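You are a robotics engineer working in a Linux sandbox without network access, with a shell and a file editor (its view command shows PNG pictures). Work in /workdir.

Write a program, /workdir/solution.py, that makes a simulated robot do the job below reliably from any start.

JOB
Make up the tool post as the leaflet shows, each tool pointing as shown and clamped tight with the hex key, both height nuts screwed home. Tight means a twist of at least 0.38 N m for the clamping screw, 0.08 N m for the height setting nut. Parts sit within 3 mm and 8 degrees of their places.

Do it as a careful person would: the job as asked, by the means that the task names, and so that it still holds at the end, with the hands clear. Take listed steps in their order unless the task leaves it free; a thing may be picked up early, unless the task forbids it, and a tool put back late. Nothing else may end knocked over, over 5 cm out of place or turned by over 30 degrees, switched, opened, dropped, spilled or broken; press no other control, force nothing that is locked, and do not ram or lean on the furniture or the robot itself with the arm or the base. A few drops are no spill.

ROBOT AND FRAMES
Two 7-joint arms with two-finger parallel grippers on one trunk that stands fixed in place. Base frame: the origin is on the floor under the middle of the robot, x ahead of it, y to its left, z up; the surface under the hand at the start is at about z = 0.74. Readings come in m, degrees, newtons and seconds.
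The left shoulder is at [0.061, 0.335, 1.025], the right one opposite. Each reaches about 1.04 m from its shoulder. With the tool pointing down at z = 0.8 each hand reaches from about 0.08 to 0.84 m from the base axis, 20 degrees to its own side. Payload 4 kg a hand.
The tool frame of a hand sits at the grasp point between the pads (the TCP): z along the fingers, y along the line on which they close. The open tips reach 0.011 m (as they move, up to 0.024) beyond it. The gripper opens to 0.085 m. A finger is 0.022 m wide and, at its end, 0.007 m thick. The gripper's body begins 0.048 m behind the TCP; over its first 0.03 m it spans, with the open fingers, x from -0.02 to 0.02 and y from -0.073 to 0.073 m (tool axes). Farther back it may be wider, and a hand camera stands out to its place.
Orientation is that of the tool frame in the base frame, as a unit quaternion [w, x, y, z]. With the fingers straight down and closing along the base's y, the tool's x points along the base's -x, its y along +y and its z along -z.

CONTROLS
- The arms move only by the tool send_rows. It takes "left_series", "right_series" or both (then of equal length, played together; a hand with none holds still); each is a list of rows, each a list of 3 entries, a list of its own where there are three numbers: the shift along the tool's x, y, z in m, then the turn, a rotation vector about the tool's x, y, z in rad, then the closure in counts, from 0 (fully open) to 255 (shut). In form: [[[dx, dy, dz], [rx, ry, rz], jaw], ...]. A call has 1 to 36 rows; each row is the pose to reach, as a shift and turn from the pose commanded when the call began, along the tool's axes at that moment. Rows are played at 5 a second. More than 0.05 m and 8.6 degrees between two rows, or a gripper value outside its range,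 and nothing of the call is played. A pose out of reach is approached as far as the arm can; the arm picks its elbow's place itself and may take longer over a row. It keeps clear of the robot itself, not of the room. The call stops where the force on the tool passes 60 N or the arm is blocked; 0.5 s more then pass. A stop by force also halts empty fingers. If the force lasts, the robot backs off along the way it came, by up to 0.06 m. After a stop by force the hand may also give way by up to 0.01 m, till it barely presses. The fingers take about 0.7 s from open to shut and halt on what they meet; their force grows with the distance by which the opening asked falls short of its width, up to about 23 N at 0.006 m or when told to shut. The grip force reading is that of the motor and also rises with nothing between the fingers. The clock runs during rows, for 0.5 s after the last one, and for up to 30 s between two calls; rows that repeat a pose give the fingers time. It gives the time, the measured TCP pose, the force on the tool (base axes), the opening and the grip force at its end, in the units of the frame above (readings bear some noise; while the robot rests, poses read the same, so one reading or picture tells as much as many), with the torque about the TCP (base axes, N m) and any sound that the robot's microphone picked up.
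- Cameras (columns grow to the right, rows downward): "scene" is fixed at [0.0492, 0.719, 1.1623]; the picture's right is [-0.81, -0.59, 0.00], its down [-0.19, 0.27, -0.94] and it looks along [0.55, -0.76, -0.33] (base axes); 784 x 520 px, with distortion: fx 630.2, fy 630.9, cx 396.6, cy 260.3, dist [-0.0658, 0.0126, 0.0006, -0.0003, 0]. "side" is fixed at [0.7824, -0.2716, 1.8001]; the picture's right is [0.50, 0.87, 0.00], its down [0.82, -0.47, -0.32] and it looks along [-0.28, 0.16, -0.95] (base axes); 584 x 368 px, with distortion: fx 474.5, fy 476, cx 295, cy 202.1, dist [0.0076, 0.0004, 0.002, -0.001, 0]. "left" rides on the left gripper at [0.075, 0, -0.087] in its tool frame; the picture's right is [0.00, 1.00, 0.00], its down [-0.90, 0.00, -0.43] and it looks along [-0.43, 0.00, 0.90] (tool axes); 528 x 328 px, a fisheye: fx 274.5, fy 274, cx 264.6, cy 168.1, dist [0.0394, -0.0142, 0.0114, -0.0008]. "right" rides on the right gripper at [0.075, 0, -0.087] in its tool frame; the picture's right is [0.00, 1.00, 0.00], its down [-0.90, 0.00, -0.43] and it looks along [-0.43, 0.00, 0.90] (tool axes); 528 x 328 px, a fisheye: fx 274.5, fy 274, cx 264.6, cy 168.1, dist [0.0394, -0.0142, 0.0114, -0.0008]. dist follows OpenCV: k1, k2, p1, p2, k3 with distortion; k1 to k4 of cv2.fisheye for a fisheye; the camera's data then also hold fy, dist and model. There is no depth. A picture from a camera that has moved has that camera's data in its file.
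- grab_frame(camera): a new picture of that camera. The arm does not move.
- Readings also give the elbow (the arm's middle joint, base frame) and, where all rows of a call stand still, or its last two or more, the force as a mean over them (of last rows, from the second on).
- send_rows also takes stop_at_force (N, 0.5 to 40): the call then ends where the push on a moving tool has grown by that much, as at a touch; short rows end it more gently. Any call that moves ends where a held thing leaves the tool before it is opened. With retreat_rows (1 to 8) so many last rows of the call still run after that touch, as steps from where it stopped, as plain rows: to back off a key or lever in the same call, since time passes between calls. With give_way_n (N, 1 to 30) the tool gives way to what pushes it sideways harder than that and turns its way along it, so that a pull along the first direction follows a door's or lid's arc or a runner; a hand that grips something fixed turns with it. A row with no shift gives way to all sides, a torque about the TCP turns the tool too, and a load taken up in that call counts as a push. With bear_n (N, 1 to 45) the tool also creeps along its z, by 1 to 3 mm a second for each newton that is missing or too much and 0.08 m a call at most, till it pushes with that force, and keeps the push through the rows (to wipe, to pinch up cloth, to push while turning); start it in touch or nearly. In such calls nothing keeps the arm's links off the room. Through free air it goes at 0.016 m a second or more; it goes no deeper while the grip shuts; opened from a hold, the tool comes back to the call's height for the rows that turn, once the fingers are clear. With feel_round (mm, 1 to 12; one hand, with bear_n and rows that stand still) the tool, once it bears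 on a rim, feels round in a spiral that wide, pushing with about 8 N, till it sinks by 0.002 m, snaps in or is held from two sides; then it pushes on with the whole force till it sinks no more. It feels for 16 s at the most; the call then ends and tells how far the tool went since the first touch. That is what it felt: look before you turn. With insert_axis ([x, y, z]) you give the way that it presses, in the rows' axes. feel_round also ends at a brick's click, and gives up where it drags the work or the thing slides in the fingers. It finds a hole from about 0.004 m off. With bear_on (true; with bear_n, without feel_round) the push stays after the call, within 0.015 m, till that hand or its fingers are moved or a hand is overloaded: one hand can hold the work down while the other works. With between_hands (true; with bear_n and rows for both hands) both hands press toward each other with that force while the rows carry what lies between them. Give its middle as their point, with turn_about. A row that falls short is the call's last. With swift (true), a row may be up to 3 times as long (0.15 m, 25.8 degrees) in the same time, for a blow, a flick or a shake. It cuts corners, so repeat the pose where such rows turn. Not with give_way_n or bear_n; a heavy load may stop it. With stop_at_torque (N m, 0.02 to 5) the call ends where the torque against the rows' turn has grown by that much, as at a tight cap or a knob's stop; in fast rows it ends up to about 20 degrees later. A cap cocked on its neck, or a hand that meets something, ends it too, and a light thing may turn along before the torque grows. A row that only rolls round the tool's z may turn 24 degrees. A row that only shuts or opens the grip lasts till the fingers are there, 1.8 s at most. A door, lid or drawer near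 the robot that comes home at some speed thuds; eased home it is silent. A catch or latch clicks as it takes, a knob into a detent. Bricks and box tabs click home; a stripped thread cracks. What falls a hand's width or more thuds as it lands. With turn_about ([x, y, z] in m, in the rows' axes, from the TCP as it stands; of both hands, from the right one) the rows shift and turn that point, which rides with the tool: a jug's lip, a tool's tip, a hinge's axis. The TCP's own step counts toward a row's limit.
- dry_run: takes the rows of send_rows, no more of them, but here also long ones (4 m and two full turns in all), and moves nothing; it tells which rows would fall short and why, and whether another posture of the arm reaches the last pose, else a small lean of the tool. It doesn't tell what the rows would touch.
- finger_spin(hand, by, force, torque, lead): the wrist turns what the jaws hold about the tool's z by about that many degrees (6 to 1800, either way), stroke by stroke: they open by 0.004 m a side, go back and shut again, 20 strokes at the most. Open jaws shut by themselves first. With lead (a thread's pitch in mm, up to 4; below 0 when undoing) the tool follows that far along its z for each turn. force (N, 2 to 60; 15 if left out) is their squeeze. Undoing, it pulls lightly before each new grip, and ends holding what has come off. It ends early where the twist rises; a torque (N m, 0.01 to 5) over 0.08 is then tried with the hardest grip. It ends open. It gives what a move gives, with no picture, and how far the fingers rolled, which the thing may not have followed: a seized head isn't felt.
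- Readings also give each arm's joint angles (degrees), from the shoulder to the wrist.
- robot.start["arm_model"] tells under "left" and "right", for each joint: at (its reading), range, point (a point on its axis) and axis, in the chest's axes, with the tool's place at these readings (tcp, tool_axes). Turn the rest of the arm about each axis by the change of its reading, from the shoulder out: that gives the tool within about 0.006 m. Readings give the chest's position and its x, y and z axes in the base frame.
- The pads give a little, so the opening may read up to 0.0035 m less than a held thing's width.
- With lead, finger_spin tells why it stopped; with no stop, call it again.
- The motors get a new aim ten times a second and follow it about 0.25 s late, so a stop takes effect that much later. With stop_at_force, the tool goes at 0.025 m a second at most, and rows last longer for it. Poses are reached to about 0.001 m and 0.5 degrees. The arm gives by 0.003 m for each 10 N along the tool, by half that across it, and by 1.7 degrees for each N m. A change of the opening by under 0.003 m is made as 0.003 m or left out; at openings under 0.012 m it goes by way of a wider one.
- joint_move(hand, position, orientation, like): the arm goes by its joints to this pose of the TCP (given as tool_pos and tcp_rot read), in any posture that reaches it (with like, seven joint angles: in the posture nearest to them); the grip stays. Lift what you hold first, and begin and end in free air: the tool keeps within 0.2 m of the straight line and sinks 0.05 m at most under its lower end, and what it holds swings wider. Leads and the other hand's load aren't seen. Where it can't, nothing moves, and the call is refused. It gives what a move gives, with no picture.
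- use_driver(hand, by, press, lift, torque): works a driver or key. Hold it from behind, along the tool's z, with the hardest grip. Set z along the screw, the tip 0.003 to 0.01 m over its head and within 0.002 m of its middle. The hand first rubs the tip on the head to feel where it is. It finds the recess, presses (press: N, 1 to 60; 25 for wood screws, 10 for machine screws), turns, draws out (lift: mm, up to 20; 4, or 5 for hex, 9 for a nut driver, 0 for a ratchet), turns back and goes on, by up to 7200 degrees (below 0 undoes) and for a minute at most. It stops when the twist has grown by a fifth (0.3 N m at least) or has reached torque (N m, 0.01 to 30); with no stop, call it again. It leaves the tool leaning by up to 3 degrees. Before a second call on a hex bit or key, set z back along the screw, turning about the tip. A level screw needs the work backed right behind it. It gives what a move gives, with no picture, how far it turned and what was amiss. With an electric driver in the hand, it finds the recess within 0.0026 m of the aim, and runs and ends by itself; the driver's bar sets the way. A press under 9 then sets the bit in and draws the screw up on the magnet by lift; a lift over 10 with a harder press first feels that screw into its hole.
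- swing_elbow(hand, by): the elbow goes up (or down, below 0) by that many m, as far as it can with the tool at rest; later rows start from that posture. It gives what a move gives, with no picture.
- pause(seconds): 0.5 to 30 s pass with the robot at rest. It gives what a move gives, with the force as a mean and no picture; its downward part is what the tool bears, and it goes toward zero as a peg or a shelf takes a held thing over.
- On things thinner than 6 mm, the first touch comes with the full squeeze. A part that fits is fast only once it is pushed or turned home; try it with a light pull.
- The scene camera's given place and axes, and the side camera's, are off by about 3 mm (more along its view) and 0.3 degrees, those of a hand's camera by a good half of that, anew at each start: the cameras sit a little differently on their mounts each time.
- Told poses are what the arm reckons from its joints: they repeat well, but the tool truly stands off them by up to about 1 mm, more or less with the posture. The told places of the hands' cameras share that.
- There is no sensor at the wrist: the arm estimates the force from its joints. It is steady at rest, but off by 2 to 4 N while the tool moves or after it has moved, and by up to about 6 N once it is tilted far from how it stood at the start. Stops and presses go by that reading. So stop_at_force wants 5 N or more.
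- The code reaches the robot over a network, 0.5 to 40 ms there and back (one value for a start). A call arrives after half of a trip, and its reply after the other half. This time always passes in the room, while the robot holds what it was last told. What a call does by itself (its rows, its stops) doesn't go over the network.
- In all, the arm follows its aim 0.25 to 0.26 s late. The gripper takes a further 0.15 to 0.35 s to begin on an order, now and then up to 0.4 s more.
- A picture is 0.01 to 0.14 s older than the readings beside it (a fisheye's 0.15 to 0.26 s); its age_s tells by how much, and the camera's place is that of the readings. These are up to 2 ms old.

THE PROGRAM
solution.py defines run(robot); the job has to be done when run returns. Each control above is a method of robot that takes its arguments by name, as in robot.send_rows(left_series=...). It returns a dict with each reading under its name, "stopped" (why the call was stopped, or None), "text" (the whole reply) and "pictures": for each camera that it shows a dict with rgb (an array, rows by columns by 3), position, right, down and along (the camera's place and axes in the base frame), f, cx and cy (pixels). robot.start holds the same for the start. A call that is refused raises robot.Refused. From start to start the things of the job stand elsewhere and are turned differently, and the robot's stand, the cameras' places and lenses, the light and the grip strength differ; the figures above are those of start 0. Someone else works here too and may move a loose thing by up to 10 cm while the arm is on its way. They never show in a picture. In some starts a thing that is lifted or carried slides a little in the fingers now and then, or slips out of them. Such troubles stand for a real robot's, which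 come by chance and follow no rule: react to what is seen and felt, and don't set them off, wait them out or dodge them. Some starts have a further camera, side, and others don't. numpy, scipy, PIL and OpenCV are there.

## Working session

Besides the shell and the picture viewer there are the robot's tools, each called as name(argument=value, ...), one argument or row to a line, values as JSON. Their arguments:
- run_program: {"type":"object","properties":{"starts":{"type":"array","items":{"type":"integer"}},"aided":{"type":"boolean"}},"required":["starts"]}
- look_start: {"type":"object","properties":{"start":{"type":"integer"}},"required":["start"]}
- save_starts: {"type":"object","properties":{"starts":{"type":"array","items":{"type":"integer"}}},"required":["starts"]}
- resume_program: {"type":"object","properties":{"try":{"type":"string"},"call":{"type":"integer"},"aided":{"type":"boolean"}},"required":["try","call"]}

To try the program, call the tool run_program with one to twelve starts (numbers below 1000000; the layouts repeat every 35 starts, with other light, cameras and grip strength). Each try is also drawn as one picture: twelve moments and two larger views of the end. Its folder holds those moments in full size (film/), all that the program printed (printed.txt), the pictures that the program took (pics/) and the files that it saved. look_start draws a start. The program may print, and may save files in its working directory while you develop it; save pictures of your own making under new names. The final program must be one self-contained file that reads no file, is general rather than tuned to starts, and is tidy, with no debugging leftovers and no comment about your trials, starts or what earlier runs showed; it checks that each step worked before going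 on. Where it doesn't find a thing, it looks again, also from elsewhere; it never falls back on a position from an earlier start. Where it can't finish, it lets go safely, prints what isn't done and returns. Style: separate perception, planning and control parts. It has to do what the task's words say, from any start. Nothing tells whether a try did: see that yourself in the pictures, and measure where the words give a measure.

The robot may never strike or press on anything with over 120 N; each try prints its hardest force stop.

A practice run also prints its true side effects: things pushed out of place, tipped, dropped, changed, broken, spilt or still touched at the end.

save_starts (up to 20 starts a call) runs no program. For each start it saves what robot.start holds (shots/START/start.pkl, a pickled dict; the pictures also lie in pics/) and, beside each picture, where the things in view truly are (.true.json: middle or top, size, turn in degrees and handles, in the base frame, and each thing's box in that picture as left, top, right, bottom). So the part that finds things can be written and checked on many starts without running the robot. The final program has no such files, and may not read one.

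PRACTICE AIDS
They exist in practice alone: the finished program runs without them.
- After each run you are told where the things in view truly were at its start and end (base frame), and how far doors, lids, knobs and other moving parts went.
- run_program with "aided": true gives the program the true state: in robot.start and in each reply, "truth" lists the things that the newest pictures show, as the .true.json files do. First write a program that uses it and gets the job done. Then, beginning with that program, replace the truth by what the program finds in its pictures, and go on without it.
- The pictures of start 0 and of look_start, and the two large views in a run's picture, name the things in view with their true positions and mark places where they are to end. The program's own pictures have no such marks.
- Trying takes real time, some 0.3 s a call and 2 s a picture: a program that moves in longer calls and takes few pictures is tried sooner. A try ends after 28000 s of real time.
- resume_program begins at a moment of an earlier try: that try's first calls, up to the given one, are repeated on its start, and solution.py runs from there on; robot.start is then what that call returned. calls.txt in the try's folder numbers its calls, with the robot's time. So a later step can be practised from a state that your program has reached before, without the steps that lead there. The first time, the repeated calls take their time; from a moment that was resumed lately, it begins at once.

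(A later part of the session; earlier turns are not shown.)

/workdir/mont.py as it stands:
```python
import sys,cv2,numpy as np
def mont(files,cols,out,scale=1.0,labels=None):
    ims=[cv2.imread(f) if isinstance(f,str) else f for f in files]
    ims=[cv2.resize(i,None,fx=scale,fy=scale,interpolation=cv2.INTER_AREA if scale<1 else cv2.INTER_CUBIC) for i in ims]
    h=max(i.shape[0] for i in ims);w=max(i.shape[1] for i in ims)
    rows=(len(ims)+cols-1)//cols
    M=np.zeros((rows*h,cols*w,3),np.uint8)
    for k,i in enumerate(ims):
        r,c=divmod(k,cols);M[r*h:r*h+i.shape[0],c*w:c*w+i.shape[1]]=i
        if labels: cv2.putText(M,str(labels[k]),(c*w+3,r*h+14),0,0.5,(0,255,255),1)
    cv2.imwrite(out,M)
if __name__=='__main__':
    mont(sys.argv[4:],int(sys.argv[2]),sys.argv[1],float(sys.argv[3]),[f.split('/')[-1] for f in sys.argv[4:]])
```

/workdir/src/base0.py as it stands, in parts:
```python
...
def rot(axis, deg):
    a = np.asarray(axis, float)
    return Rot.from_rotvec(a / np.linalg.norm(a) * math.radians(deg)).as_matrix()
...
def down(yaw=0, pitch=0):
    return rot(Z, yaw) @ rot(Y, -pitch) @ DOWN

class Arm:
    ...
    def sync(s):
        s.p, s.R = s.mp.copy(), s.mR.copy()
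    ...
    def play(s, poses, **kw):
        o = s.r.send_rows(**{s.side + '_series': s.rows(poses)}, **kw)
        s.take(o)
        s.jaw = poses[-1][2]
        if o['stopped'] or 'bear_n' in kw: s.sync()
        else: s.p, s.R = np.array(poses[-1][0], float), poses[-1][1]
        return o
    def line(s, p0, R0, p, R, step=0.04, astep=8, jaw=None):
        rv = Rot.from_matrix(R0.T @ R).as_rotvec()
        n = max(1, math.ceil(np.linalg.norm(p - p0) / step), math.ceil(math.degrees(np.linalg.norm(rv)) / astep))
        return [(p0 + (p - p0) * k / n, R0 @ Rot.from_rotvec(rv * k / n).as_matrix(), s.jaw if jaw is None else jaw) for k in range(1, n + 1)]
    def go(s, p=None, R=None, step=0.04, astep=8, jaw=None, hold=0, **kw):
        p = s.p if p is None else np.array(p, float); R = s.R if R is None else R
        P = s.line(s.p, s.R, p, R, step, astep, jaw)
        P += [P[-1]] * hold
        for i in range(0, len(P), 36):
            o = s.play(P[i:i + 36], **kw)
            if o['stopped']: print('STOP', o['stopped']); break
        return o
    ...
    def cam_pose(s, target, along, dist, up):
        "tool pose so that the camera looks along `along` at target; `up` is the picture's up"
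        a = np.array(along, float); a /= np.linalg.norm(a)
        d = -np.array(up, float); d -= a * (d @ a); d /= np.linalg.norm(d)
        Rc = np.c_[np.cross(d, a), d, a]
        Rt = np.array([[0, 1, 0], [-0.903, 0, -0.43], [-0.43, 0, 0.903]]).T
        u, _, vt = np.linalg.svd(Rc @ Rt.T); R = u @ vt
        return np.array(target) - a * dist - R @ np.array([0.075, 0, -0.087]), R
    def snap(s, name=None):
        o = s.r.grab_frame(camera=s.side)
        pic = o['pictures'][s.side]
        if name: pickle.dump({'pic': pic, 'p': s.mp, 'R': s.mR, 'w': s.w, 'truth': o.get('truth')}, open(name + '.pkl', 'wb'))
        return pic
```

run_program(
  starts=[0],
  aided=true,
)

```text
start 0: the program ran to its end; ended at 8 s after 9 calls; force stops 0; side effects: none; picture: runs/003_start0/film.png
truly, at the start (base frame, m): locking plunger middle [0.632, -0.467, 0.748], turned -72.0 degrees; cam spindle middle [0.452, -0.312, 0.762], turned 132.0 degrees; spare tool holder middle [0.464, -0.202, 0.773], turned 150.0 degrees; spare turning tool middle [0.689, -0.305, 0.755], turned 101.0 degrees; locking plunger middle [0.728, 0.095, 0.748], turned -130.0 degrees; cam spindle middle [0.58, 0.175, 0.773], turned -90.0 degrees; spare tool holder middle [0.521, 0.354, 0.768], turned 85.0 degrees; spare turning tool middle [0.676, 0.309, 0.755], turned 155.0 degrees; clamping screw middle [0.582, -0.258, 0.765], turned -89.0 degrees; clamping screw middle [0.595, -0.309, 0.754], turned 133.0 degrees; height setting nut middle [0.485, -0.386, 0.755], turned 1.0 degrees; clamping screw middle [0.58, 0.23, 0.765], turned -90.0 degrees; clamping screw middle [0.612, 0.281, 0.754], turned -158.0 degrees; height setting nut middle [0.645, 0.1, 0.755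], turned 53.0 degrees; large hex key middle [0.482, -0.057, 0.759], turned -95.0 degrees; second holder board middle [0.605, 0.225, 0.759], turned -90.0 degrees
truly, at the end (base frame, m): locking plunger middle [0.632, -0.467, 0.748], turned -72.0 degrees; cam spindle middle [0.452, -0.312, 0.762], turned 132.0 degrees; spare tool holder middle [0.464, -0.202, 0.773], turned 150.0 degrees; spare turning tool middle [0.689, -0.305, 0.755], turned 101.0 degrees; locking plunger middle [0.728, 0.095, 0.748], turned -130.0 degrees; cam spindle middle [0.58, 0.175, 0.773], turned -90.0 degrees; spare tool holder middle [0.521, 0.354, 0.768], turned 85.0 degrees; spare turning tool middle [0.676, 0.309, 0.755], turned 155.0 degrees; clamping screw middle [0.582, -0.258, 0.765], turned -89.0 degrees; clamping screw middle [0.595, -0.309, 0.754], turned 133.0 degrees; height setting nut middle [0.485, -0.386, 0.755], turned 1.0 degrees; clamping screw middle [0.58, 0.23, 0.765], turned -90.0 degrees; clamping screw middle [0.612, 0.281, 0.754], turned -158.0 degrees; height setting nut middle [0.645, 0.1, 0.755], turned 53.0 degrees; tool post leaflet middle [0.862, 0.017, 0.873], turned -89.0 degrees; tool post block middle [0.655, -0.02, 0.781], turned -90.0 degrees
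re': [0.595, -0.309, 0.754], 'size': [0.013, 0.013, 0.028], 'yaw': 133.0, 'tilt': 80, 'foot_top_z': [0.744, 0.764]}, {'name': 'height setting nut', 'centre': [0.485, -0.386, 0.755], 'size': [0.028, 0.028, 0.031], 'yaw': 1.0, 'tilt': 0, 'foot_top_z': [0.74, 0.771]}, {'name': 'clamping screw', 'centre': [0.58, 0.23, 0.765], 'size': [0.013, 0.013, 0.028], 'yaw': -90.0, 'tilt': 0, 'foot_top_z': [0.751, 0.779]}, {'name': 'clamping screw', 'centre': [0.612, 0.281, 0.754], 'size': [0.013, 0.013, 0.028], 'yaw': -158.0, 'tilt': 81, 'foot_top_z': [0.744, 0.764]}, {'name': 'height setting nut', 'centre': [0.645, 0.1, 0.755], 'size': [0.028, 0.028, 0.031], 'yaw': 53.0, 'tilt': 0, 'foot_top_z': [0.74, 0.771]}, {'name': 'large hex key', 'centre': [0.482, -0.057, 0.759], 'size': [0.095, 0.036, 0.006], 'yaw': -95.0, 'tilt': 0, 'foot_top_z': [0.756, 0.762], 'handles': [[0.468, -0.047, 0.759]]}, {'name': 'second holder board', 'centre': [0.605, 0.225, 0.759], 'size': [0.17, 0.23, 0.039], 'yaw': -90.0, 'tilt': 0, 'foot_top_z': [0.74, 0.779]}]
t: 1.4
left_tool_pos: [0.4341, 0.1519, 1.0964]
left_tcp_rot: [-0.001, -0.001, 1.0, 0.0]
left_force: [-0.3, 0.7, -0.3]
left_moment: [-0.04, 0.0, 0.02]
left_width: 0.0853
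left_grasp_force: 0.0
left_joint angles: [8.4, 15.5, -23.0, 80.4, 6.0, 85.4, 148.7]
left_elbow: [0.1701, 0.3201, 1.4309]
right_tool_pos: [0.3495, -0.35, 1.0997]
right_tcp_rot: [0.002, -0.001, 1.0, 0.002]
right_force: [-0.7, 1.5, 0.6]
right_moment: [-0.23, -0.15, 0.12]
right_width: 0.0853
right_grasp_force: 0.1
right_joint angles: [-83.7, 22.3, -105.8, 98.2, 21.4, 88.0, 156.1]
right_elbow: [0.0639, -0.485, 1.4159]
right joints allow a turn about the tool's z of: [360.0, -60.0]
chest position: [-0.0, 0.0002, 1.025]
chest axes: [[1.0, 0.0, 0.0], [0.0, 1.0, -0.0001], [0.0, 0.0001, 1.0]]
dict_keys(['stopped', 'text', 't', 'left_tool_pos', 'left_tcp_rot', 'left_force', 'left_moment', 'left_width', 'left_grasp_force', 'left_joint angles', 'left_elbow', 'right_tool_pos', 'right_tcp_rot', 'right_force', 'right_moment', 'right_width', 'right_grasp_force', 'right_joint angles', 'right_elbow', "right joints allow a turn about the tool's z of", 'chest position', 'chest axes', 'truth', 'pictures']) dict_keys([])
[ 0.6795 -0.0012  0.9796] [ 26.   46.8 -16.8  52.8  26.   66.8 136.8]
[0.76   0.0996 0.9497] [ 14.7  48.7 -17.1  56.7  27.5  55.  144.6]
[ 0.7591 -0.0011  0.9496] [ 25.3  56.1 -15.6  40.8  28.6  64.2 140.2]
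[ 0.7586 -0.0913  0.949 ] [ 36.3  73.6 -12.3   1.1  26.8  84.8 144.7]
```

```bash
cd /workdir; ls runs/003_start0 runs/003_start0/*/; cat runs/003_start0/calls.txt | cut -c1-200; python3 -c "
from mont import *
import glob
f=sorted(glob.glob('runs/003_start0/pics/*left.png'))[-4:]
mont([cv2.rotate(cv2.imread(x),cv2.ROTATE_180) for x in f],2,'v/a.png',1.8)
"
```

```text
runs/003_start0:
calls.txt
film
film.png
l0.pkl
l1.pkl
l2.pkl
l3.pkl
pics
printed.txt
solution.py

runs/003_start0/film/:
00_0s.png
01_0s.png
02_0s.png
03_5s.png
04_5s.png
05_5s.png
06_5s.png
07_5s.png
08_5s.png
09_8s.png
10_8s.png
11_8s.png

runs/003_start0/pics/:
000_left.json
000_left.png
000_right.json
000_right.png
000_scene.json
000_scene.png
000_side.json
000_side.png
003_left.json
003_left.png
006_left.json
006_left.png
008_left.json
008_left.png
010_left.json
010_left.png
1 1.4 s send_rows
2 3.9 s send_rows
3 3.9 s grab_frame
4 5.4 s send_rows
5 5.4 s grab_frame
6 6.9 s send_rows
7 6.9 s grab_frame
8 8.5 s send_rows
9 8.5 s grab_frame
```

View /workdir/v/a.png

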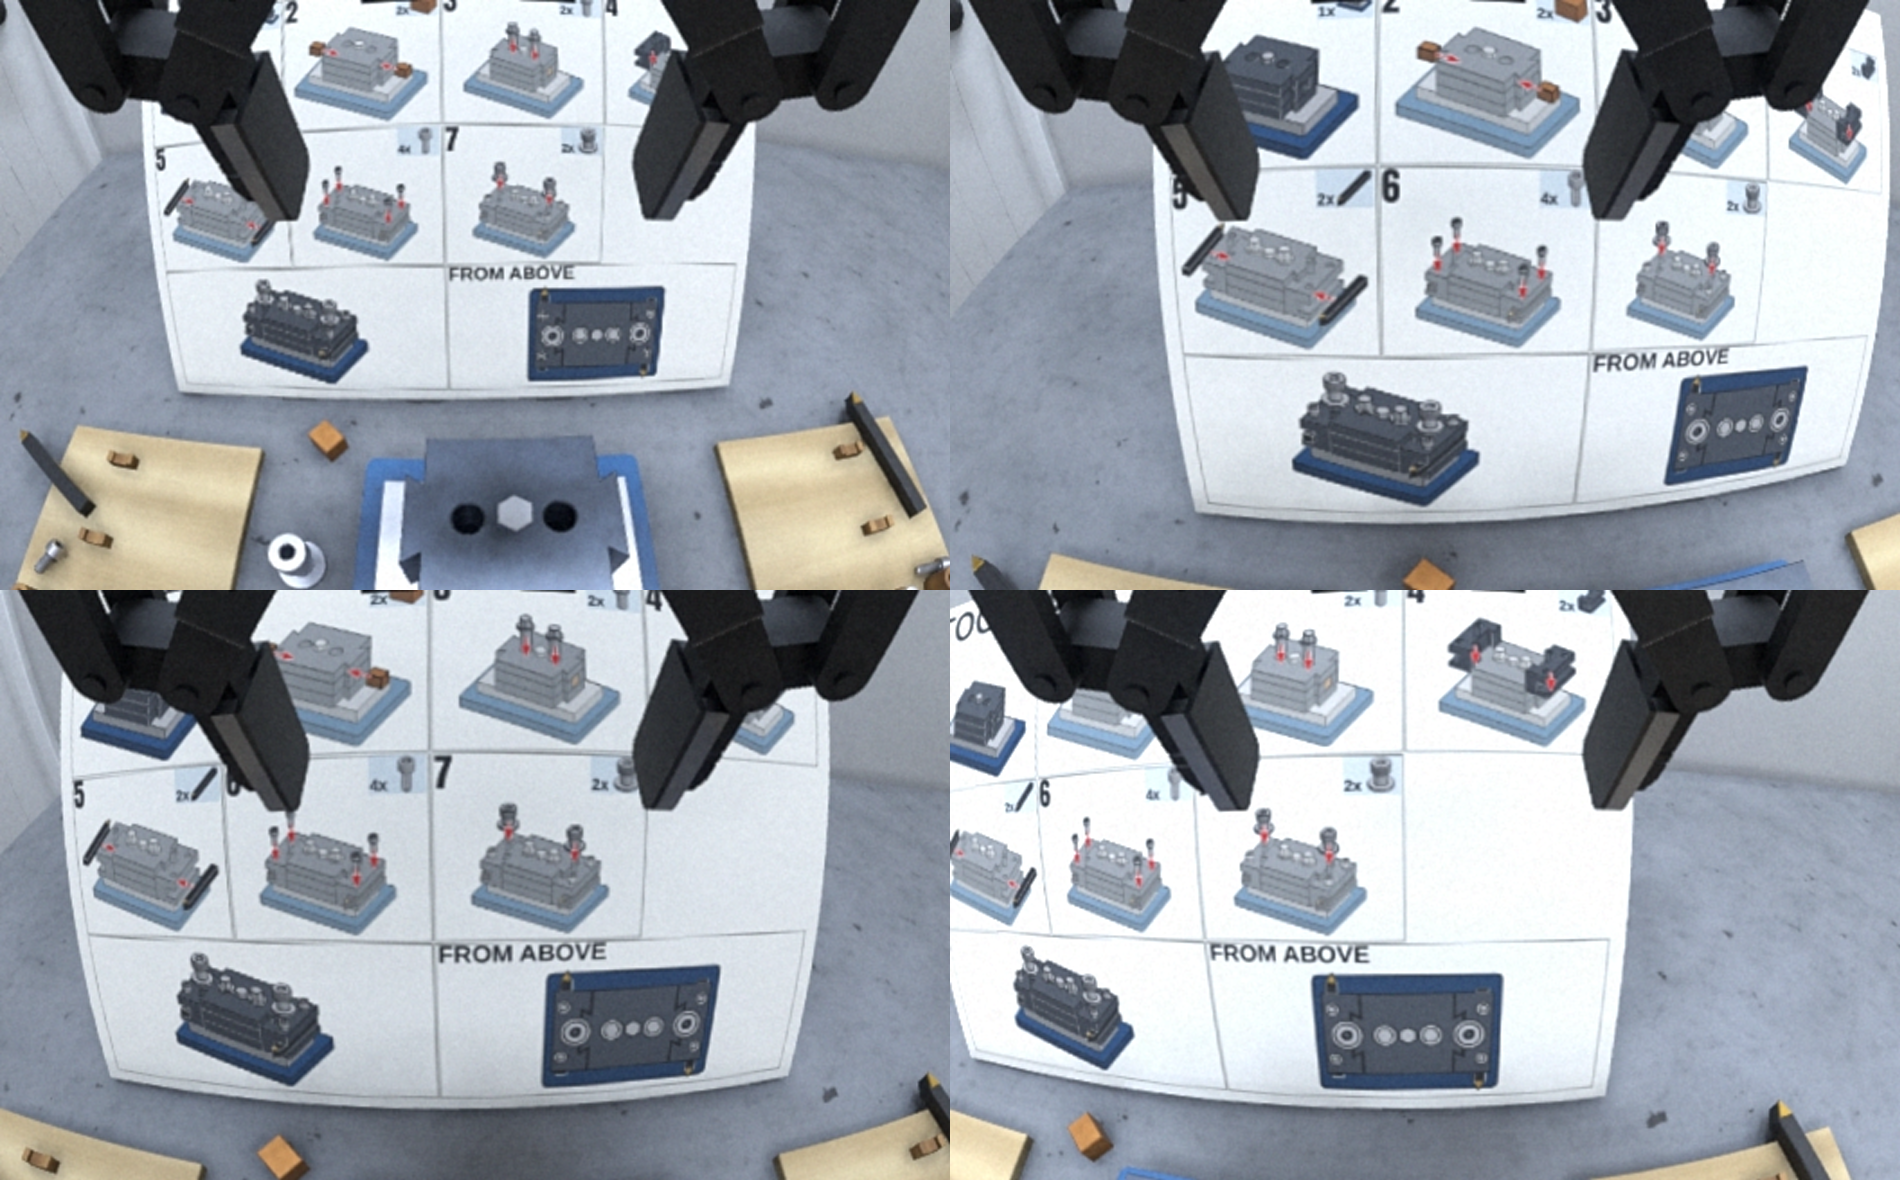

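```bash
cd /workdir; cat > exp.py <<'E'
def view(A, name, tgt, az, el, dist):
    "camera looks toward azimuth az, pitched down el"
    a = rot(Z, az) @ np.array([math.cos(math.radians(el)), 0, -math.sin(math.radians(el))])
    up = -(rot(Z, az) @ np.array([math.sin(math.radians(el)), 0, math.cos(math.radians(el))]))
    p, R = A.cam_pose(tgt, a, dist, up)
    if np.linalg.norm(p-A.p)>0.08: 
        A.go([A.p[0],A.p[1],max(A.p[2],0.92)]); A.go([p[0],p[1],max(p[2],0.92)], R)
    A.go(p, R, hold=2); print(name, np.round(A.mp-p,4), A.q)
    A.snap(name)
def run(robot):
    L, R = Arm(robot, 'left'), Arm(robot, 'right')
    R.go([0.35,-0.35,1.1])
    view(L,'blk_top',[0.655,-0.02,0.82],0,90,0.15)
    view(L,'blk_front',[0.655,-0.02,0.80],0,45,0.17)
    view(L,'blk_side',[0.655,0.02,0.80],-90,40,0.16)
    view(L,'blk_obl',[0.655,0.0,0.80],-45,45,0.17)
    view(L,'holder_top',[0.521,0.354,0.78],0,90,0.15)
    view(L,'holder_a',[0.521,0.354,0.77],0,50,0.15)
    view(L,'holder_b',[0.521,0.354,0.77],-90,50,0.15)
    view(L,'holder_c',[0.521,0.354,0.77],90,50,0.15)
    view(L,'tool_top',[0.676,0.309,0.755],0,90,0.16)
    view(L,'board_top',[0.60,0.23,0.76],0,90,0.19)
    view(L,'board_obl',[0.59,0.23,0.76],0,50,0.17)
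    view(L,'plung_top',[0.70,0.097,0.75],0,80,0.17)
    view(L,'key_top',[0.482,-0.057,0.76],0,90,0.15)
    view(L,'key_obl',[0.482,-0.057,0.76],0,55,0.15)
    L.go([0.45,0.1,1.0],down()); L.go([0.4,0.3,1.05])
    view(R,'nut_obl',[0.485,-0.386,0.755],0,50,0.15)
    view(R,'sp_obl',[0.452,-0.312,0.762],0,50,0.15)
    view(R,'sp_top',[0.468,-0.35,0.762],0,90,0.16)
    view(R,'pl_obl',[0.632,-0.467,0.748],0,55,0.15)
    view(R,'holder2',[0.464,-0.202,0.773],0,55,0.15)
    view(R,'screw',[0.59,-0.29,0.76],0,70,0.16)
E
cat src/base0.py exp.py > solution.py
```

```text
(no output)
```

run_program(
  starts=[0],
)

```text
start 0: the program ran to its end; ended at 82 s after 65 calls; force stops 0; side effects: none; picture: runs/004_start0/film.png
truly, at the start (base frame, m): locking plunger middle [0.632, -0.467, 0.748], turned -72.0 degrees; cam spindle middle [0.452, -0.312, 0.762], turned 132.0 degrees; spare tool holder middle [0.464, -0.202, 0.773], turned 150.0 degrees; spare turning tool middle [0.689, -0.305, 0.755], turned 101.0 degrees; locking plunger middle [0.728, 0.095, 0.748], turned -130.0 degrees; cam spindle middle [0.58, 0.175, 0.773], turned -90.0 degrees; spare tool holder middle [0.521, 0.354, 0.768], turned 85.0 degrees; spare turning tool middle [0.676, 0.309, 0.755], turned 155.0 degrees; clamping screw middle [0.582, -0.258, 0.765], turned -89.0 degrees; clamping screw middle [0.595, -0.309, 0.754], turned 133.0 degrees; height setting nut middle [0.485, -0.386, 0.755], turned 1.0 degrees; clamping screw middle [0.58, 0.23, 0.765], turned -90.0 degrees; clamping screw middle [0.612, 0.281, 0.754], turned -158.0 degrees; height setting nut middle [0.645, 0.1, 0.755], turned 53.0 degrees; large hex key middle [0.482, -0.057, 0.759],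 turned -95.0 degrees; second holder board middle [0.605, 0.225, 0.759], turned -90.0 degrees
truly, at the end (base frame, m): locking plunger middle [0.632, -0.467, 0.748], turned -72.0 degrees; cam spindle middle [0.452, -0.312, 0.762], turned 132.0 degrees; spare tool holder middle [0.464, -0.202, 0.773], turned 150.0 degrees; spare turning tool middle [0.689, -0.305, 0.755], turned 101.0 degrees; locking plunger middle [0.728, 0.095, 0.748], turned -130.0 degrees; cam spindle middle [0.58, 0.175, 0.773], turned -90.0 degrees; spare tool holder middle [0.521, 0.354, 0.768], turned 85.0 degrees; spare turning tool middle [0.676, 0.309, 0.755], turned 155.0 degrees; clamping screw middle [0.582, -0.258, 0.765], turned -89.0 degrees; clamping screw middle [0.595, -0.309, 0.754], turned 133.0 degrees; height setting nut middle [0.485, -0.386, 0.755], turned 1.0 degrees; clamping screw middle [0.58, 0.23, 0.765], turned -90.0 degrees; clamping screw middle [0.612, 0.281, 0.754], turned -158.0 degrees; height setting nut middle [0.645, 0.1, 0.755], turned 53.0 degrees; first holder board middle [0.607, -0.253, 0.759], turned -89.0 degrees; large hex key middle [0.482, -0.057, 0.759], turned -95.0 degrees
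blk_top [-0.0812  0.0612  0.0623] [ 22.6  65.2 -10.8  22.4   2.1 107.3 151.8]
blk_front [-0.0808  0.0608  0.0547] [ 41.1  29.7   1.9 100.   33.3  32.  114.7]
blk_side [-0.0831  0.0507  0.0582] [ -21.9   83.9 -111.1   99.2   91.1   84.   175.4]
blk_obl [-0.0767  0.0473  0.057 ] [ -10.1   75.4 -103.3  101.6   99.2   92.4  116.4]
holder_top [-0.1676  0.0045  0.0326] [-52.6  75.6 -95.9 108.3  57.3  93.6 105.4]
holder_a [-0.1613 -0.0043  0.0297] [-56.3  43.6 -86.1 145.   84.4  53.5  70.9]
holder_b [-0.1618 -0.004   0.0294] [ -57.6   96.9 -126.8  133.8   73.8  105.2  175.1]
holder_c [-0.1605 -0.0036  0.03  ] [-37.5  39.7 -68.2 127.1  57.3  61.5   3.9]
tool_top [-0.1556  0.0554  0.043 ] [-34.   71.4 -73.9  66.6  49.6  97.2 134. ]
board_top [-0.1306  0.0355  0.0411] [-29.9  65.1 -75.5  79.2  42.7  90.8 120. ]
board_obl [-0.127   0.0184  0.0379] [-27.6  37.7 -66.7 126.2  72.8  48.8  75.2]
plung_top [-0.0931  0.0686  0.0506] [ -8.4  68.2 -66.7  53.8  48.1  90.4 123.2]
key_top [-0.0353  0.0128  0.043 ] [  8.4  70.2 -67.6  62.   39.7  82.9 101.6]
key_obl [-0.0349  0.0047  0.0416] [ 21.6  51.4 -53.7  89.3  59.8  65.1  69.2]
nut_obl [-0.      0.0003  0.0003] [-43.9  41.8 -49.7 122.5  70.9  30.5 122.7]
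sp_obl [0.0003 0.0002 0.0002] [-30.5  36.1 -46.2 128.8  73.6  27.7 105.8]
sp_top [0.0003 0.0002 0.0002] [-27.1  63.4 -53.4  76.7  38.9  87.2 151. ]
pl_obl [ 0.0002  0.0006 -0.    ] [-42.1  59.9 -54.1  83.8  56.1  54.3 155.4]
holder2 [-0.0003  0.0002  0.0004] [-14.3  40.2 -49.9 116.5  58.   40.8 107.1]
screw [-0.0001  0.      0.0001] [-20.7  60.1 -53.   75.2  45.1  72.3 145.1]
```

```bash
cd /workdir; python3 - <<'E'
s=open('src/base0.py').read()
s=s.replace("""        else: s.p, s.R = np.array(poses[-1][0], float), poses[-1][1]
""","""        else:
            s.p, s.R = np.array(poses[-1][0], float), poses[-1][1]
            if np.linalg.norm(s.p - s.mp) > 0.008:
                print('SHORT', s.p, s.mp, [l for l in o['text'].split('\\n') if not l.startswith(('left_','right_','chest','t:'))]); s.sync()
""")
open('src/base0.py','w').write(s)
s=open('exp.py').read()
s=s[:s.index("    L.go([0.45,0.1,1.0],down())")]
s=s.replace("view(L,'blk_top',[0.655,-0.02,0.82],0,90,0.15)","view(L,'blk_top',[0.655,-0.02,0.82],-60,88,0.15)")
s=s.replace("[0.676,0.309,0.755],0,90","[0.676,0.309,0.755],0,80").replace("; print(name, np.round(A.mp-p,4), A.q)","")
open('exp.py','w').write(s)
E
cat src/base0.py exp.py > solution.py
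cat > pk.py <<'E'
import pickle,sys,cv2
from mont import mont
def load(f): return pickle.load(open(f,'rb'))
def bgr(f): return load(f)['pic']['rgb'][:,:,::-1].copy()
if __name__=='__main__':
    d=sys.argv[1]; sc=float(sys.argv[2]); cols=int(sys.argv[3]); names=sys.argv[4:]
    mont([bgr(f'{d}/{n}.pkl')[40:260,120:410] for n in names],cols,'v/a.png',sc,names)
E
python3 pk.py runs/004_start0 2.2 3 nut_obl sp_obl sp_top pl_obl holder2 screw
```

```text
(no output)
```

View /workdir/v/a.png

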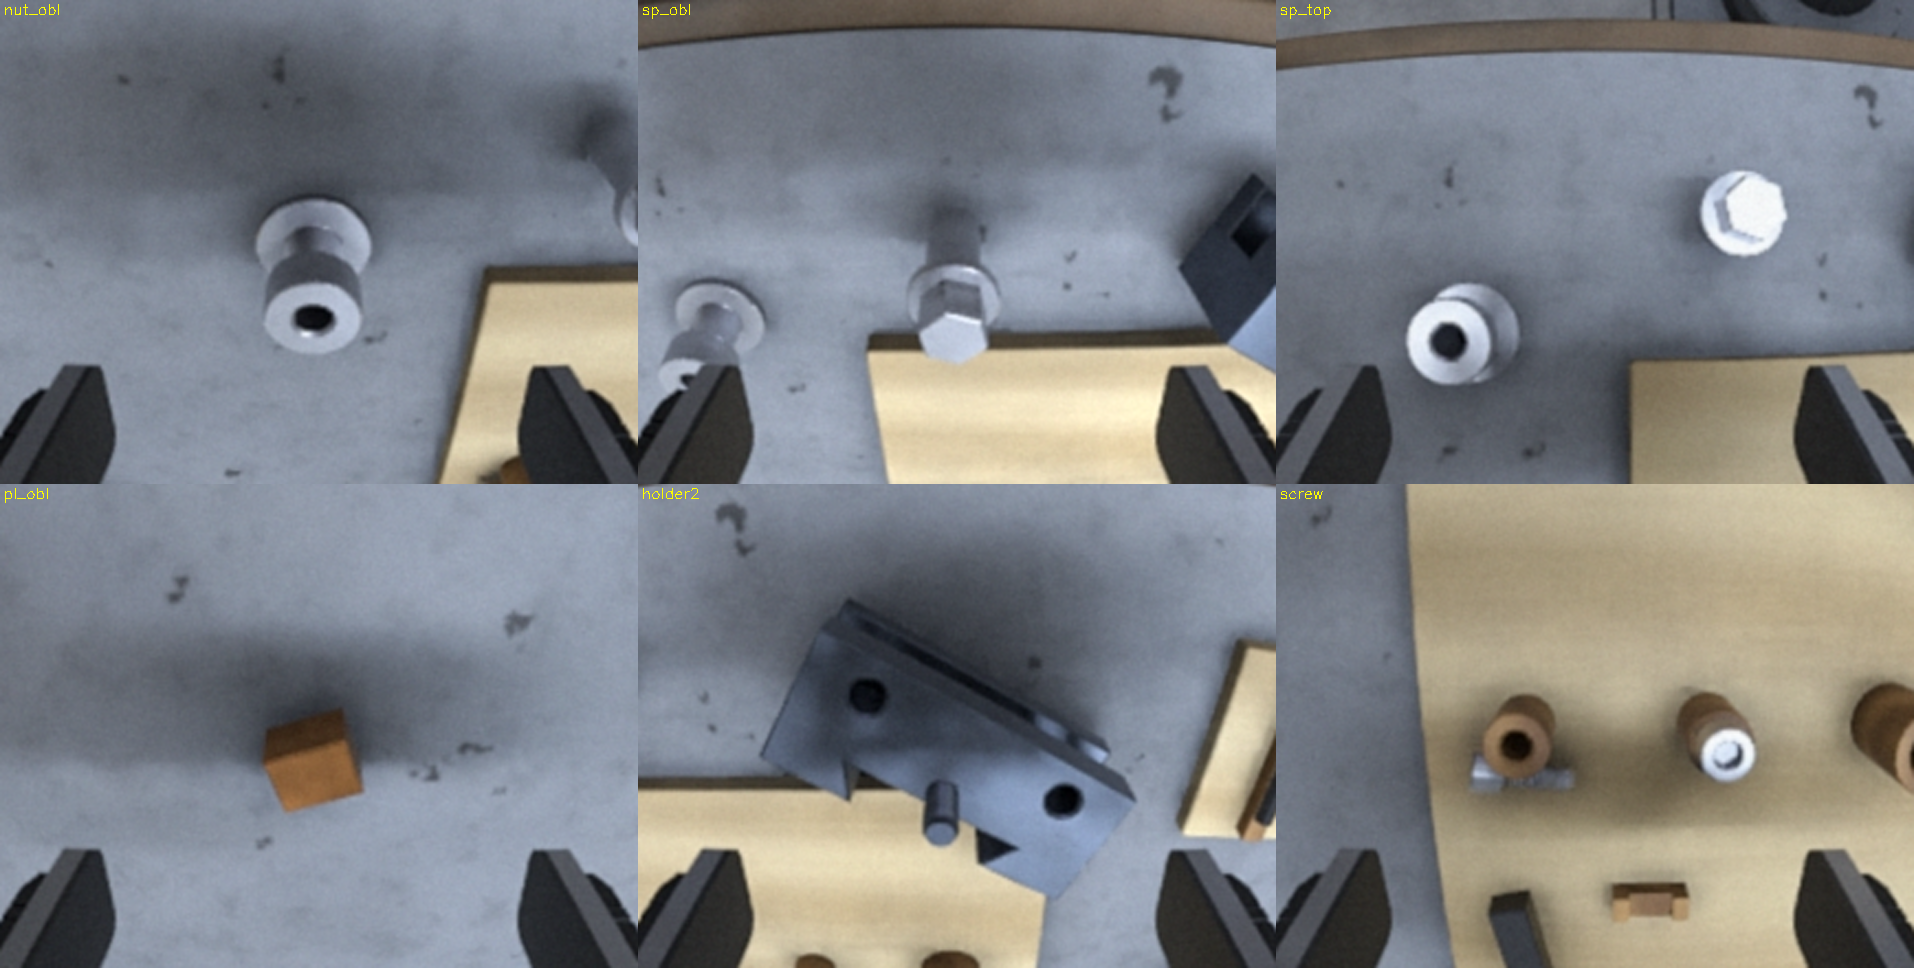

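run_program(
  starts=[0],
)

```text
start 0: the program ran to its end; ended at 58 s after 43 calls; force stops 0; side effects: none; picture: runs/005_start0/film.png
truly, at the start (base frame, m): locking plunger middle [0.632, -0.467, 0.748], turned -72.0 degrees; cam spindle middle [0.452, -0.312, 0.762], turned 132.0 degrees; spare tool holder middle [0.464, -0.202, 0.773], turned 150.0 degrees; spare turning tool middle [0.689, -0.305, 0.755], turned 101.0 degrees; locking plunger middle [0.728, 0.095, 0.748], turned -130.0 degrees; cam spindle middle [0.58, 0.175, 0.773], turned -90.0 degrees; spare tool holder middle [0.521, 0.354, 0.768], turned 85.0 degrees; spare turning tool middle [0.676, 0.309, 0.755], turned 155.0 degrees; clamping screw middle [0.582, -0.258, 0.765], turned -89.0 degrees; clamping screw middle [0.595, -0.309, 0.754], turned 133.0 degrees; height setting nut middle [0.485, -0.386, 0.755], turned 1.0 degrees; clamping screw middle [0.58, 0.23, 0.765], turned -90.0 degrees; clamping screw middle [0.612, 0.281, 0.754], turned -158.0 degrees; height setting nut middle [0.645, 0.1, 0.755], turned 53.0 degrees; large hex key middle [0.482, -0.057, 0.759], turned -95.0 degrees; second holder board middle [0.605, 0.225, 0.759], turned -90.0 degrees
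truly, at the end (base frame, m): locking plunger middle [0.632, -0.467, 0.748], turned -72.0 degrees; cam spindle middle [0.452, -0.312, 0.762], turned 132.0 degrees; spare tool holder middle [0.464, -0.202, 0.773], turned 150.0 degrees; spare turning tool middle [0.689, -0.305, 0.755], turned 101.0 degrees; locking plunger middle [0.728, 0.095, 0.748], turned -130.0 degrees; cam spindle middle [0.58, 0.175, 0.773], turned -90.0 degrees; spare tool holder middle [0.521, 0.354, 0.768], turned 85.0 degrees; spare turning tool middle [0.676, 0.309, 0.755], turned 155.0 degrees; clamping screw middle [0.582, -0.258, 0.765], turned -89.0 degrees; clamping screw middle [0.595, -0.309, 0.754], turned 133.0 degrees; height setting nut middle [0.485, -0.386, 0.755], turned 1.0 degrees; clamping screw middle [0.58, 0.23, 0.765], turned -90.0 degrees; clamping screw middle [0.612, 0.281, 0.754], turned -158.0 degrees; height setting nut middle [0.645, 0.1, 0.755], turned 53.0 degrees; large hex key middle [0.482, -0.057, 0.759], turned -95.0 degrees; hex key rest middle [0.482, -0.057, 0.748], turned -95.0 degrees
SHORT [ 0.66946179 -0.04504855  0.92      ] [0.5775 0.0307 0.9873] ['left hand out of reach, approached as far as the arm can: row 6 (row 6: joint 6, 7 at its end (1 is at the shoulder); short by 0.019 m and 3.0 degrees)', "left joints allow a turn about the tool's z of: [0.0, -360.0]"]
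SHORT [ 0.66946179 -0.04504855  0.86024005] [0.5787 0.0292 0.9832] ['left hand out of reach, approached as far as the arm can: row 1 (row 1: joint 6, 7 at its end (1 is at the shoulder); short by 0.031 m and 4.0 degrees)', "left joints allow a turn about the tool's z of: [0.0, -360.0]"]
SHORT [0.655      0.03821098 0.85484813] [0.6492 0.0196 0.8576] ['left hand out of reach, approached as far as the arm can: row 9 (row 9: joint 7 at its end (1 is at the shoulder); short by 0.004 m and 6.0 degrees)', "left joints allow a turn about the tool's z of: [0.0, -360.0]"]
SHORT [0.69730528 0.309      0.92      ] [0.6869 0.4236 0.9209] ["left joints allow a turn about the tool's z of: [30.0, -320.0]"]
SHORT [0.69730528 0.309      0.92      ] [0.6983 0.3093 0.8834] ['left hand out of reach, approached as far as the arm can: row 3 (row 3: joint 4, 6, 7 at its end (1 is at the shoulder); short by 0.036 m and 1.0 degrees)', "left joints allow a turn about the tool's z of: [0.0, -350.0]"]
SHORT [0.63031032 0.23       0.92      ] [0.6441 0.2482 0.9117] ['left hand out of reach, approached as far as the arm can: row 3 (row 3: joint 6 at its end (1 is at the shoulder); short by 0.024 m and 3.0 degrees)', "left joints allow a turn about the tool's z of: [0.0, -350.0]"]
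SHORT [0.7195688 0.097     0.92     ] [0.6878 0.1254 0.919 ] ['left hand out of reach, approached as far as the arm can: row 4 (row 4: joint 4 at its end (1 is at the shoulder); short by 0.003 m and 0.0 degrees)', "left joints allow a turn about the tool's z of: [10.0, -330.0]"]
SHORT [0.7195688  0.097      0.81356997] [0.6885 0.1244 0.9146] ['left hand out of reach, approached as far as the arm can: row 1 (row 1: joint 4 at its end (1 is at the shoulder); short by 0.033 m and 2.0 degrees)', "left joints allow a turn about the tool's z of: [10.0, -330.0]"]
```

```bash
cd /workdir; python3 pk.py runs/005_start0 2.2 3 blk_front blk_side blk_obl holder_top holder_a holder_b holder_c key_top key_obl
```

```text
(no output)
```

View /workdir/v/a.png

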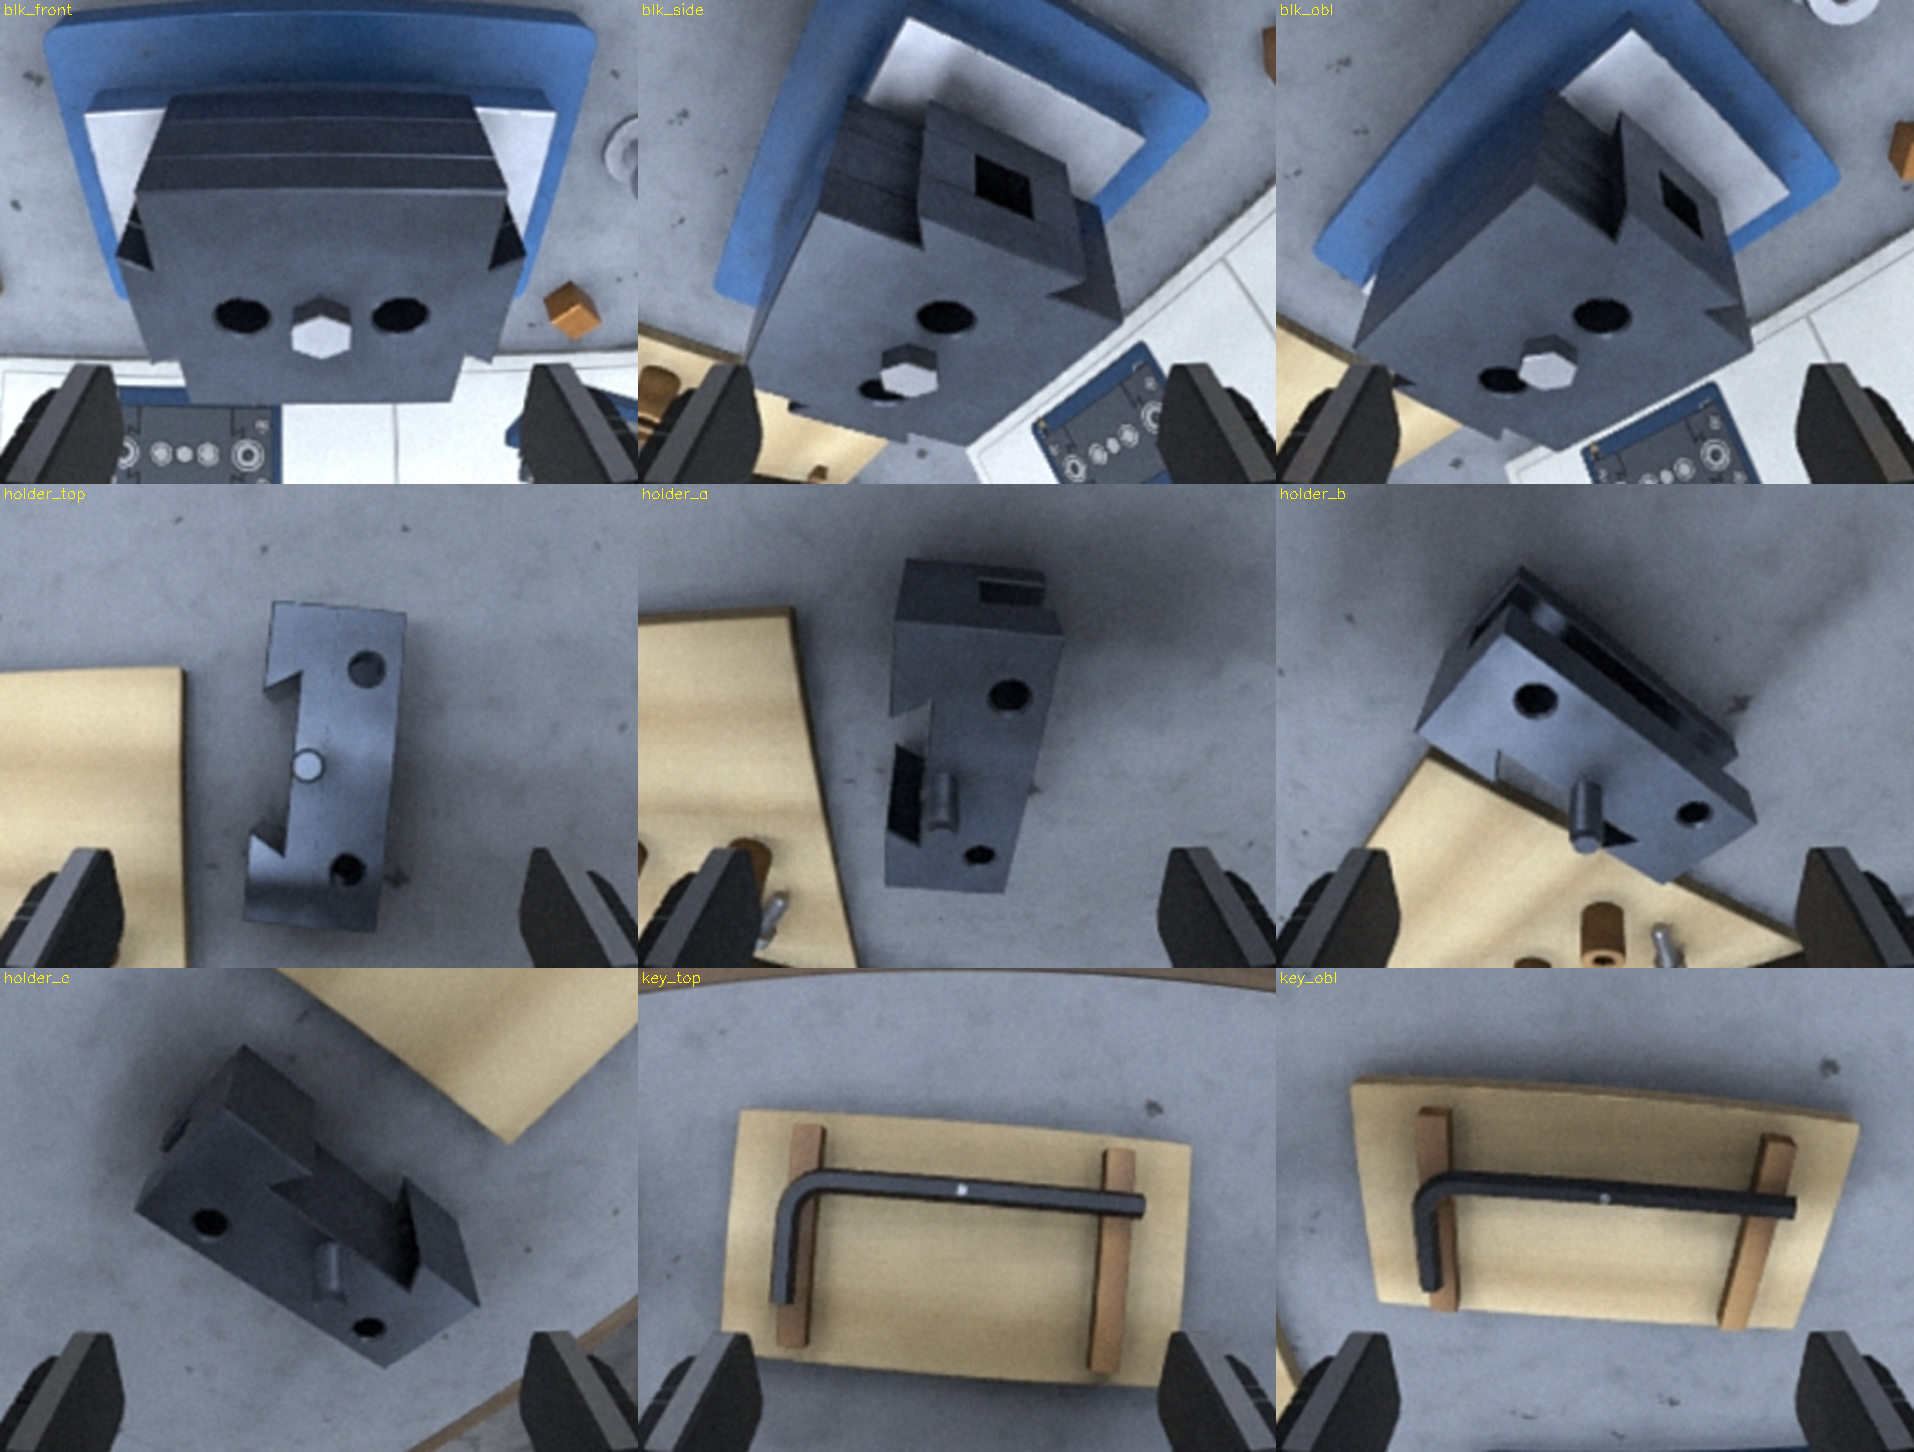

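```bash
cd /workdir; cat > src/cam.py <<'E'
class View:
    """One picture with its camera: projects points and casts rays."""

    def __init__(self, picture):
        self.rgb = np.asarray(picture['rgb'])
        self.size = self.rgb.shape[1::-1]
        self.pos = np.array(picture['position'], float)
        u, _, vt = np.linalg.svd(np.array([picture['right'], picture['down'], picture['along']], float))
        self.axes = u @ vt
        self.focal = np.array([picture['f'], picture.get('fy', picture['f'])], float)
        self.centre = np.array([picture['cx'], picture['cy']], float)
        self.dist = np.array(picture.get('dist', np.zeros(5)), float)
        self.fisheye = picture.get('model') == 'fisheye'

    def project(self, points):
        c = (np.asarray(points, float) - self.pos) @ self.axes.T
        k = self.dist
        if self.fisheye:
            r = np.hypot(c[..., 0], c[..., 1]) + 1e-12
            t = np.arctan2(r, c[..., 2])
            t2 = t * t
            xy = c[..., :2] * (t * (1 + t2 * (k[0] + t2 * (k[1] + t2 * (k[2] + t2 * k[3])))) / r)[..., None]
        else:
            depth = np.maximum(c[..., 2], 1e-3)
            x, y = np.clip(c[..., 0] / depth, -2, 2), np.clip(c[..., 1] / depth, -2, 2)
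            r2 = x * x + y * y
            g = 1 + r2 * (k[0] + r2 * (k[1] + r2 * k[4]))
            xy = np.stack([x * g + 2 * k[2] * x * y + k[3] * (r2 + 2 * x * x),
                           y * g + k[2] * (r2 + 2 * y * y) + 2 * k[3] * x * y], -1)
        return xy * self.focal + self.centre

    def rays(self, pixels):
        xy = (np.asarray(pixels, float) - self.centre) / self.focal
        k = self.dist
        if self.fisheye:
            r = np.linalg.norm(xy, axis=-1) + 1e-12
            t = r.copy()
            for _ in range(8):
                t2 = t * t
                t = r / (1 + t2 * (k[0] + t2 * (k[1] + t2 * (k[2] + t2 * k[3]))))
            d = np.concatenate([xy * (np.sin(t) / r)[..., None], np.cos(t)[..., None]], -1)
        else:
            flat = cv2.undistortPoints(xy.reshape(-1, 1, 2), np.eye(3), k).reshape(xy.shape)
            d = np.concatenate([flat, np.ones(xy.shape[:-1] + (1,))], -1)
            d /= np.linalg.norm(d, axis=-1, keepdims=True)
        return d @ self.axes

    def on_plane(self, pixels, height):
        d = self.rays(pixels)
        return self.pos + d * ((height - self.pos[2]) / d[..., 2])[..., None]
E
cat > dev.py <<'E'
import pickle,sys,cv2,numpy as np
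from mont import mont
exec(open('src/base0.py').read()); exec(open('src/cam.py').read())
np.set_printoptions(precision=4,suppress=True,linewidth=160)
def V(f): return View(pickle.load(open(f,'rb'))['pic'])
def rect(v,o,ex,ey,xr,yr,ppm=6,gamma=0.6,grid=10):
    "ortho view; x to right, y up; ranges in mm"
    xs=np.arange(xr[0]*ppm,xr[1]*ppm)/ppm; ys=np.arange(yr[1]*ppm,yr[0]*ppm,-1)/ppm
    P=np.array(o)+xs[None,:,None]*1e-3*np.array(ex)+ys[:,None,None]*1e-3*np.array(ey)
    uv=v.project(P).astype(np.float32)
    im=cv2.remap(v.rgb[:,:,::-1].copy(),uv[...,0],uv[...,1],cv2.INTER_CUBIC)
    im=(255*(im/255.)**gamma).astype(np.uint8); g=im.copy()
    for x in range(-300,300,grid):
        if xr[0]<=x<xr[1]:
            c=int((x-xr[0])*ppm); g[:,c]=(0,0,255) if x==0 else (0,255,0); cv2.putText(im,str(x),(c+1,im.shape[0]-3),0,0.35,(0,0,255),1)
        if yr[0]<x<=yr[1]:
            c=int((yr[1]-x)*ppm); g[c]=(0,0,255) if x==0 else (0,255,0); cv2.putText(im,str(x),(1,c-2),0,0.35,(0,0,255),1)
    return cv2.addWeighted(im,0.75,g,0.25,0)
E
python3 - <<'E'
exec(open('dev.py').read())
d='runs/005_start0/'
import json
for i in range(35):
  for c in ['scene','side','left','right']:
    try: dd=json.load(open(f'shots/{i}/pics/000_{c}.true.json'))
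    except: continue
    for t in dd['things']:
        if t['name'] in('tool post block','hex key rest','tool post leaflet','first holder board') and i<6 and c=='scene': print(i,t)
v=V(d+'holder_top.pkl'); print(v.pos)
R=rot(Z,85)
a=rect(v,[0.521,0.354,0.74+0.04],R@X,R@Y,(-30,30),(-50,50),8)
b=rect(V(d+'blk_front.pkl'),[0.655,-0.02,0.816],-Y,X,(-60,60),(-50,50),8)
cv2.imwrite('v/a.png',np.hstack([a,b]))
E
```

```text
1 {'name': 'hex key rest', 'centre': [0.462, -0.041, 0.748], 'size': [0.13, 0.07, 0.016], 'yaw': -111.0, 'tilt': 0, 'foot_top_z': [0.74, 0.756], 'box': [397, 304, 463, 334]}
3 {'name': 'first holder board', 'centre': [0.606, -0.162, 0.759], 'size': [0.17, 0.23, 0.039], 'yaw': -91.0, 'tilt': 0, 'foot_top_z': [0.74, 0.779], 'box': [351, 213, 464, 258]}
5 {'name': 'tool post block', 'centre': [0.605, 0.03, 0.781], 'size': [0.17, 0.12, 0.083], 'yaw': -90.0, 'tilt': 0, 'foot_top_z': [0.74, 0.823], 'box': [370, 251, 469, 328]}
[0.5195 0.3544 0.9304]
```

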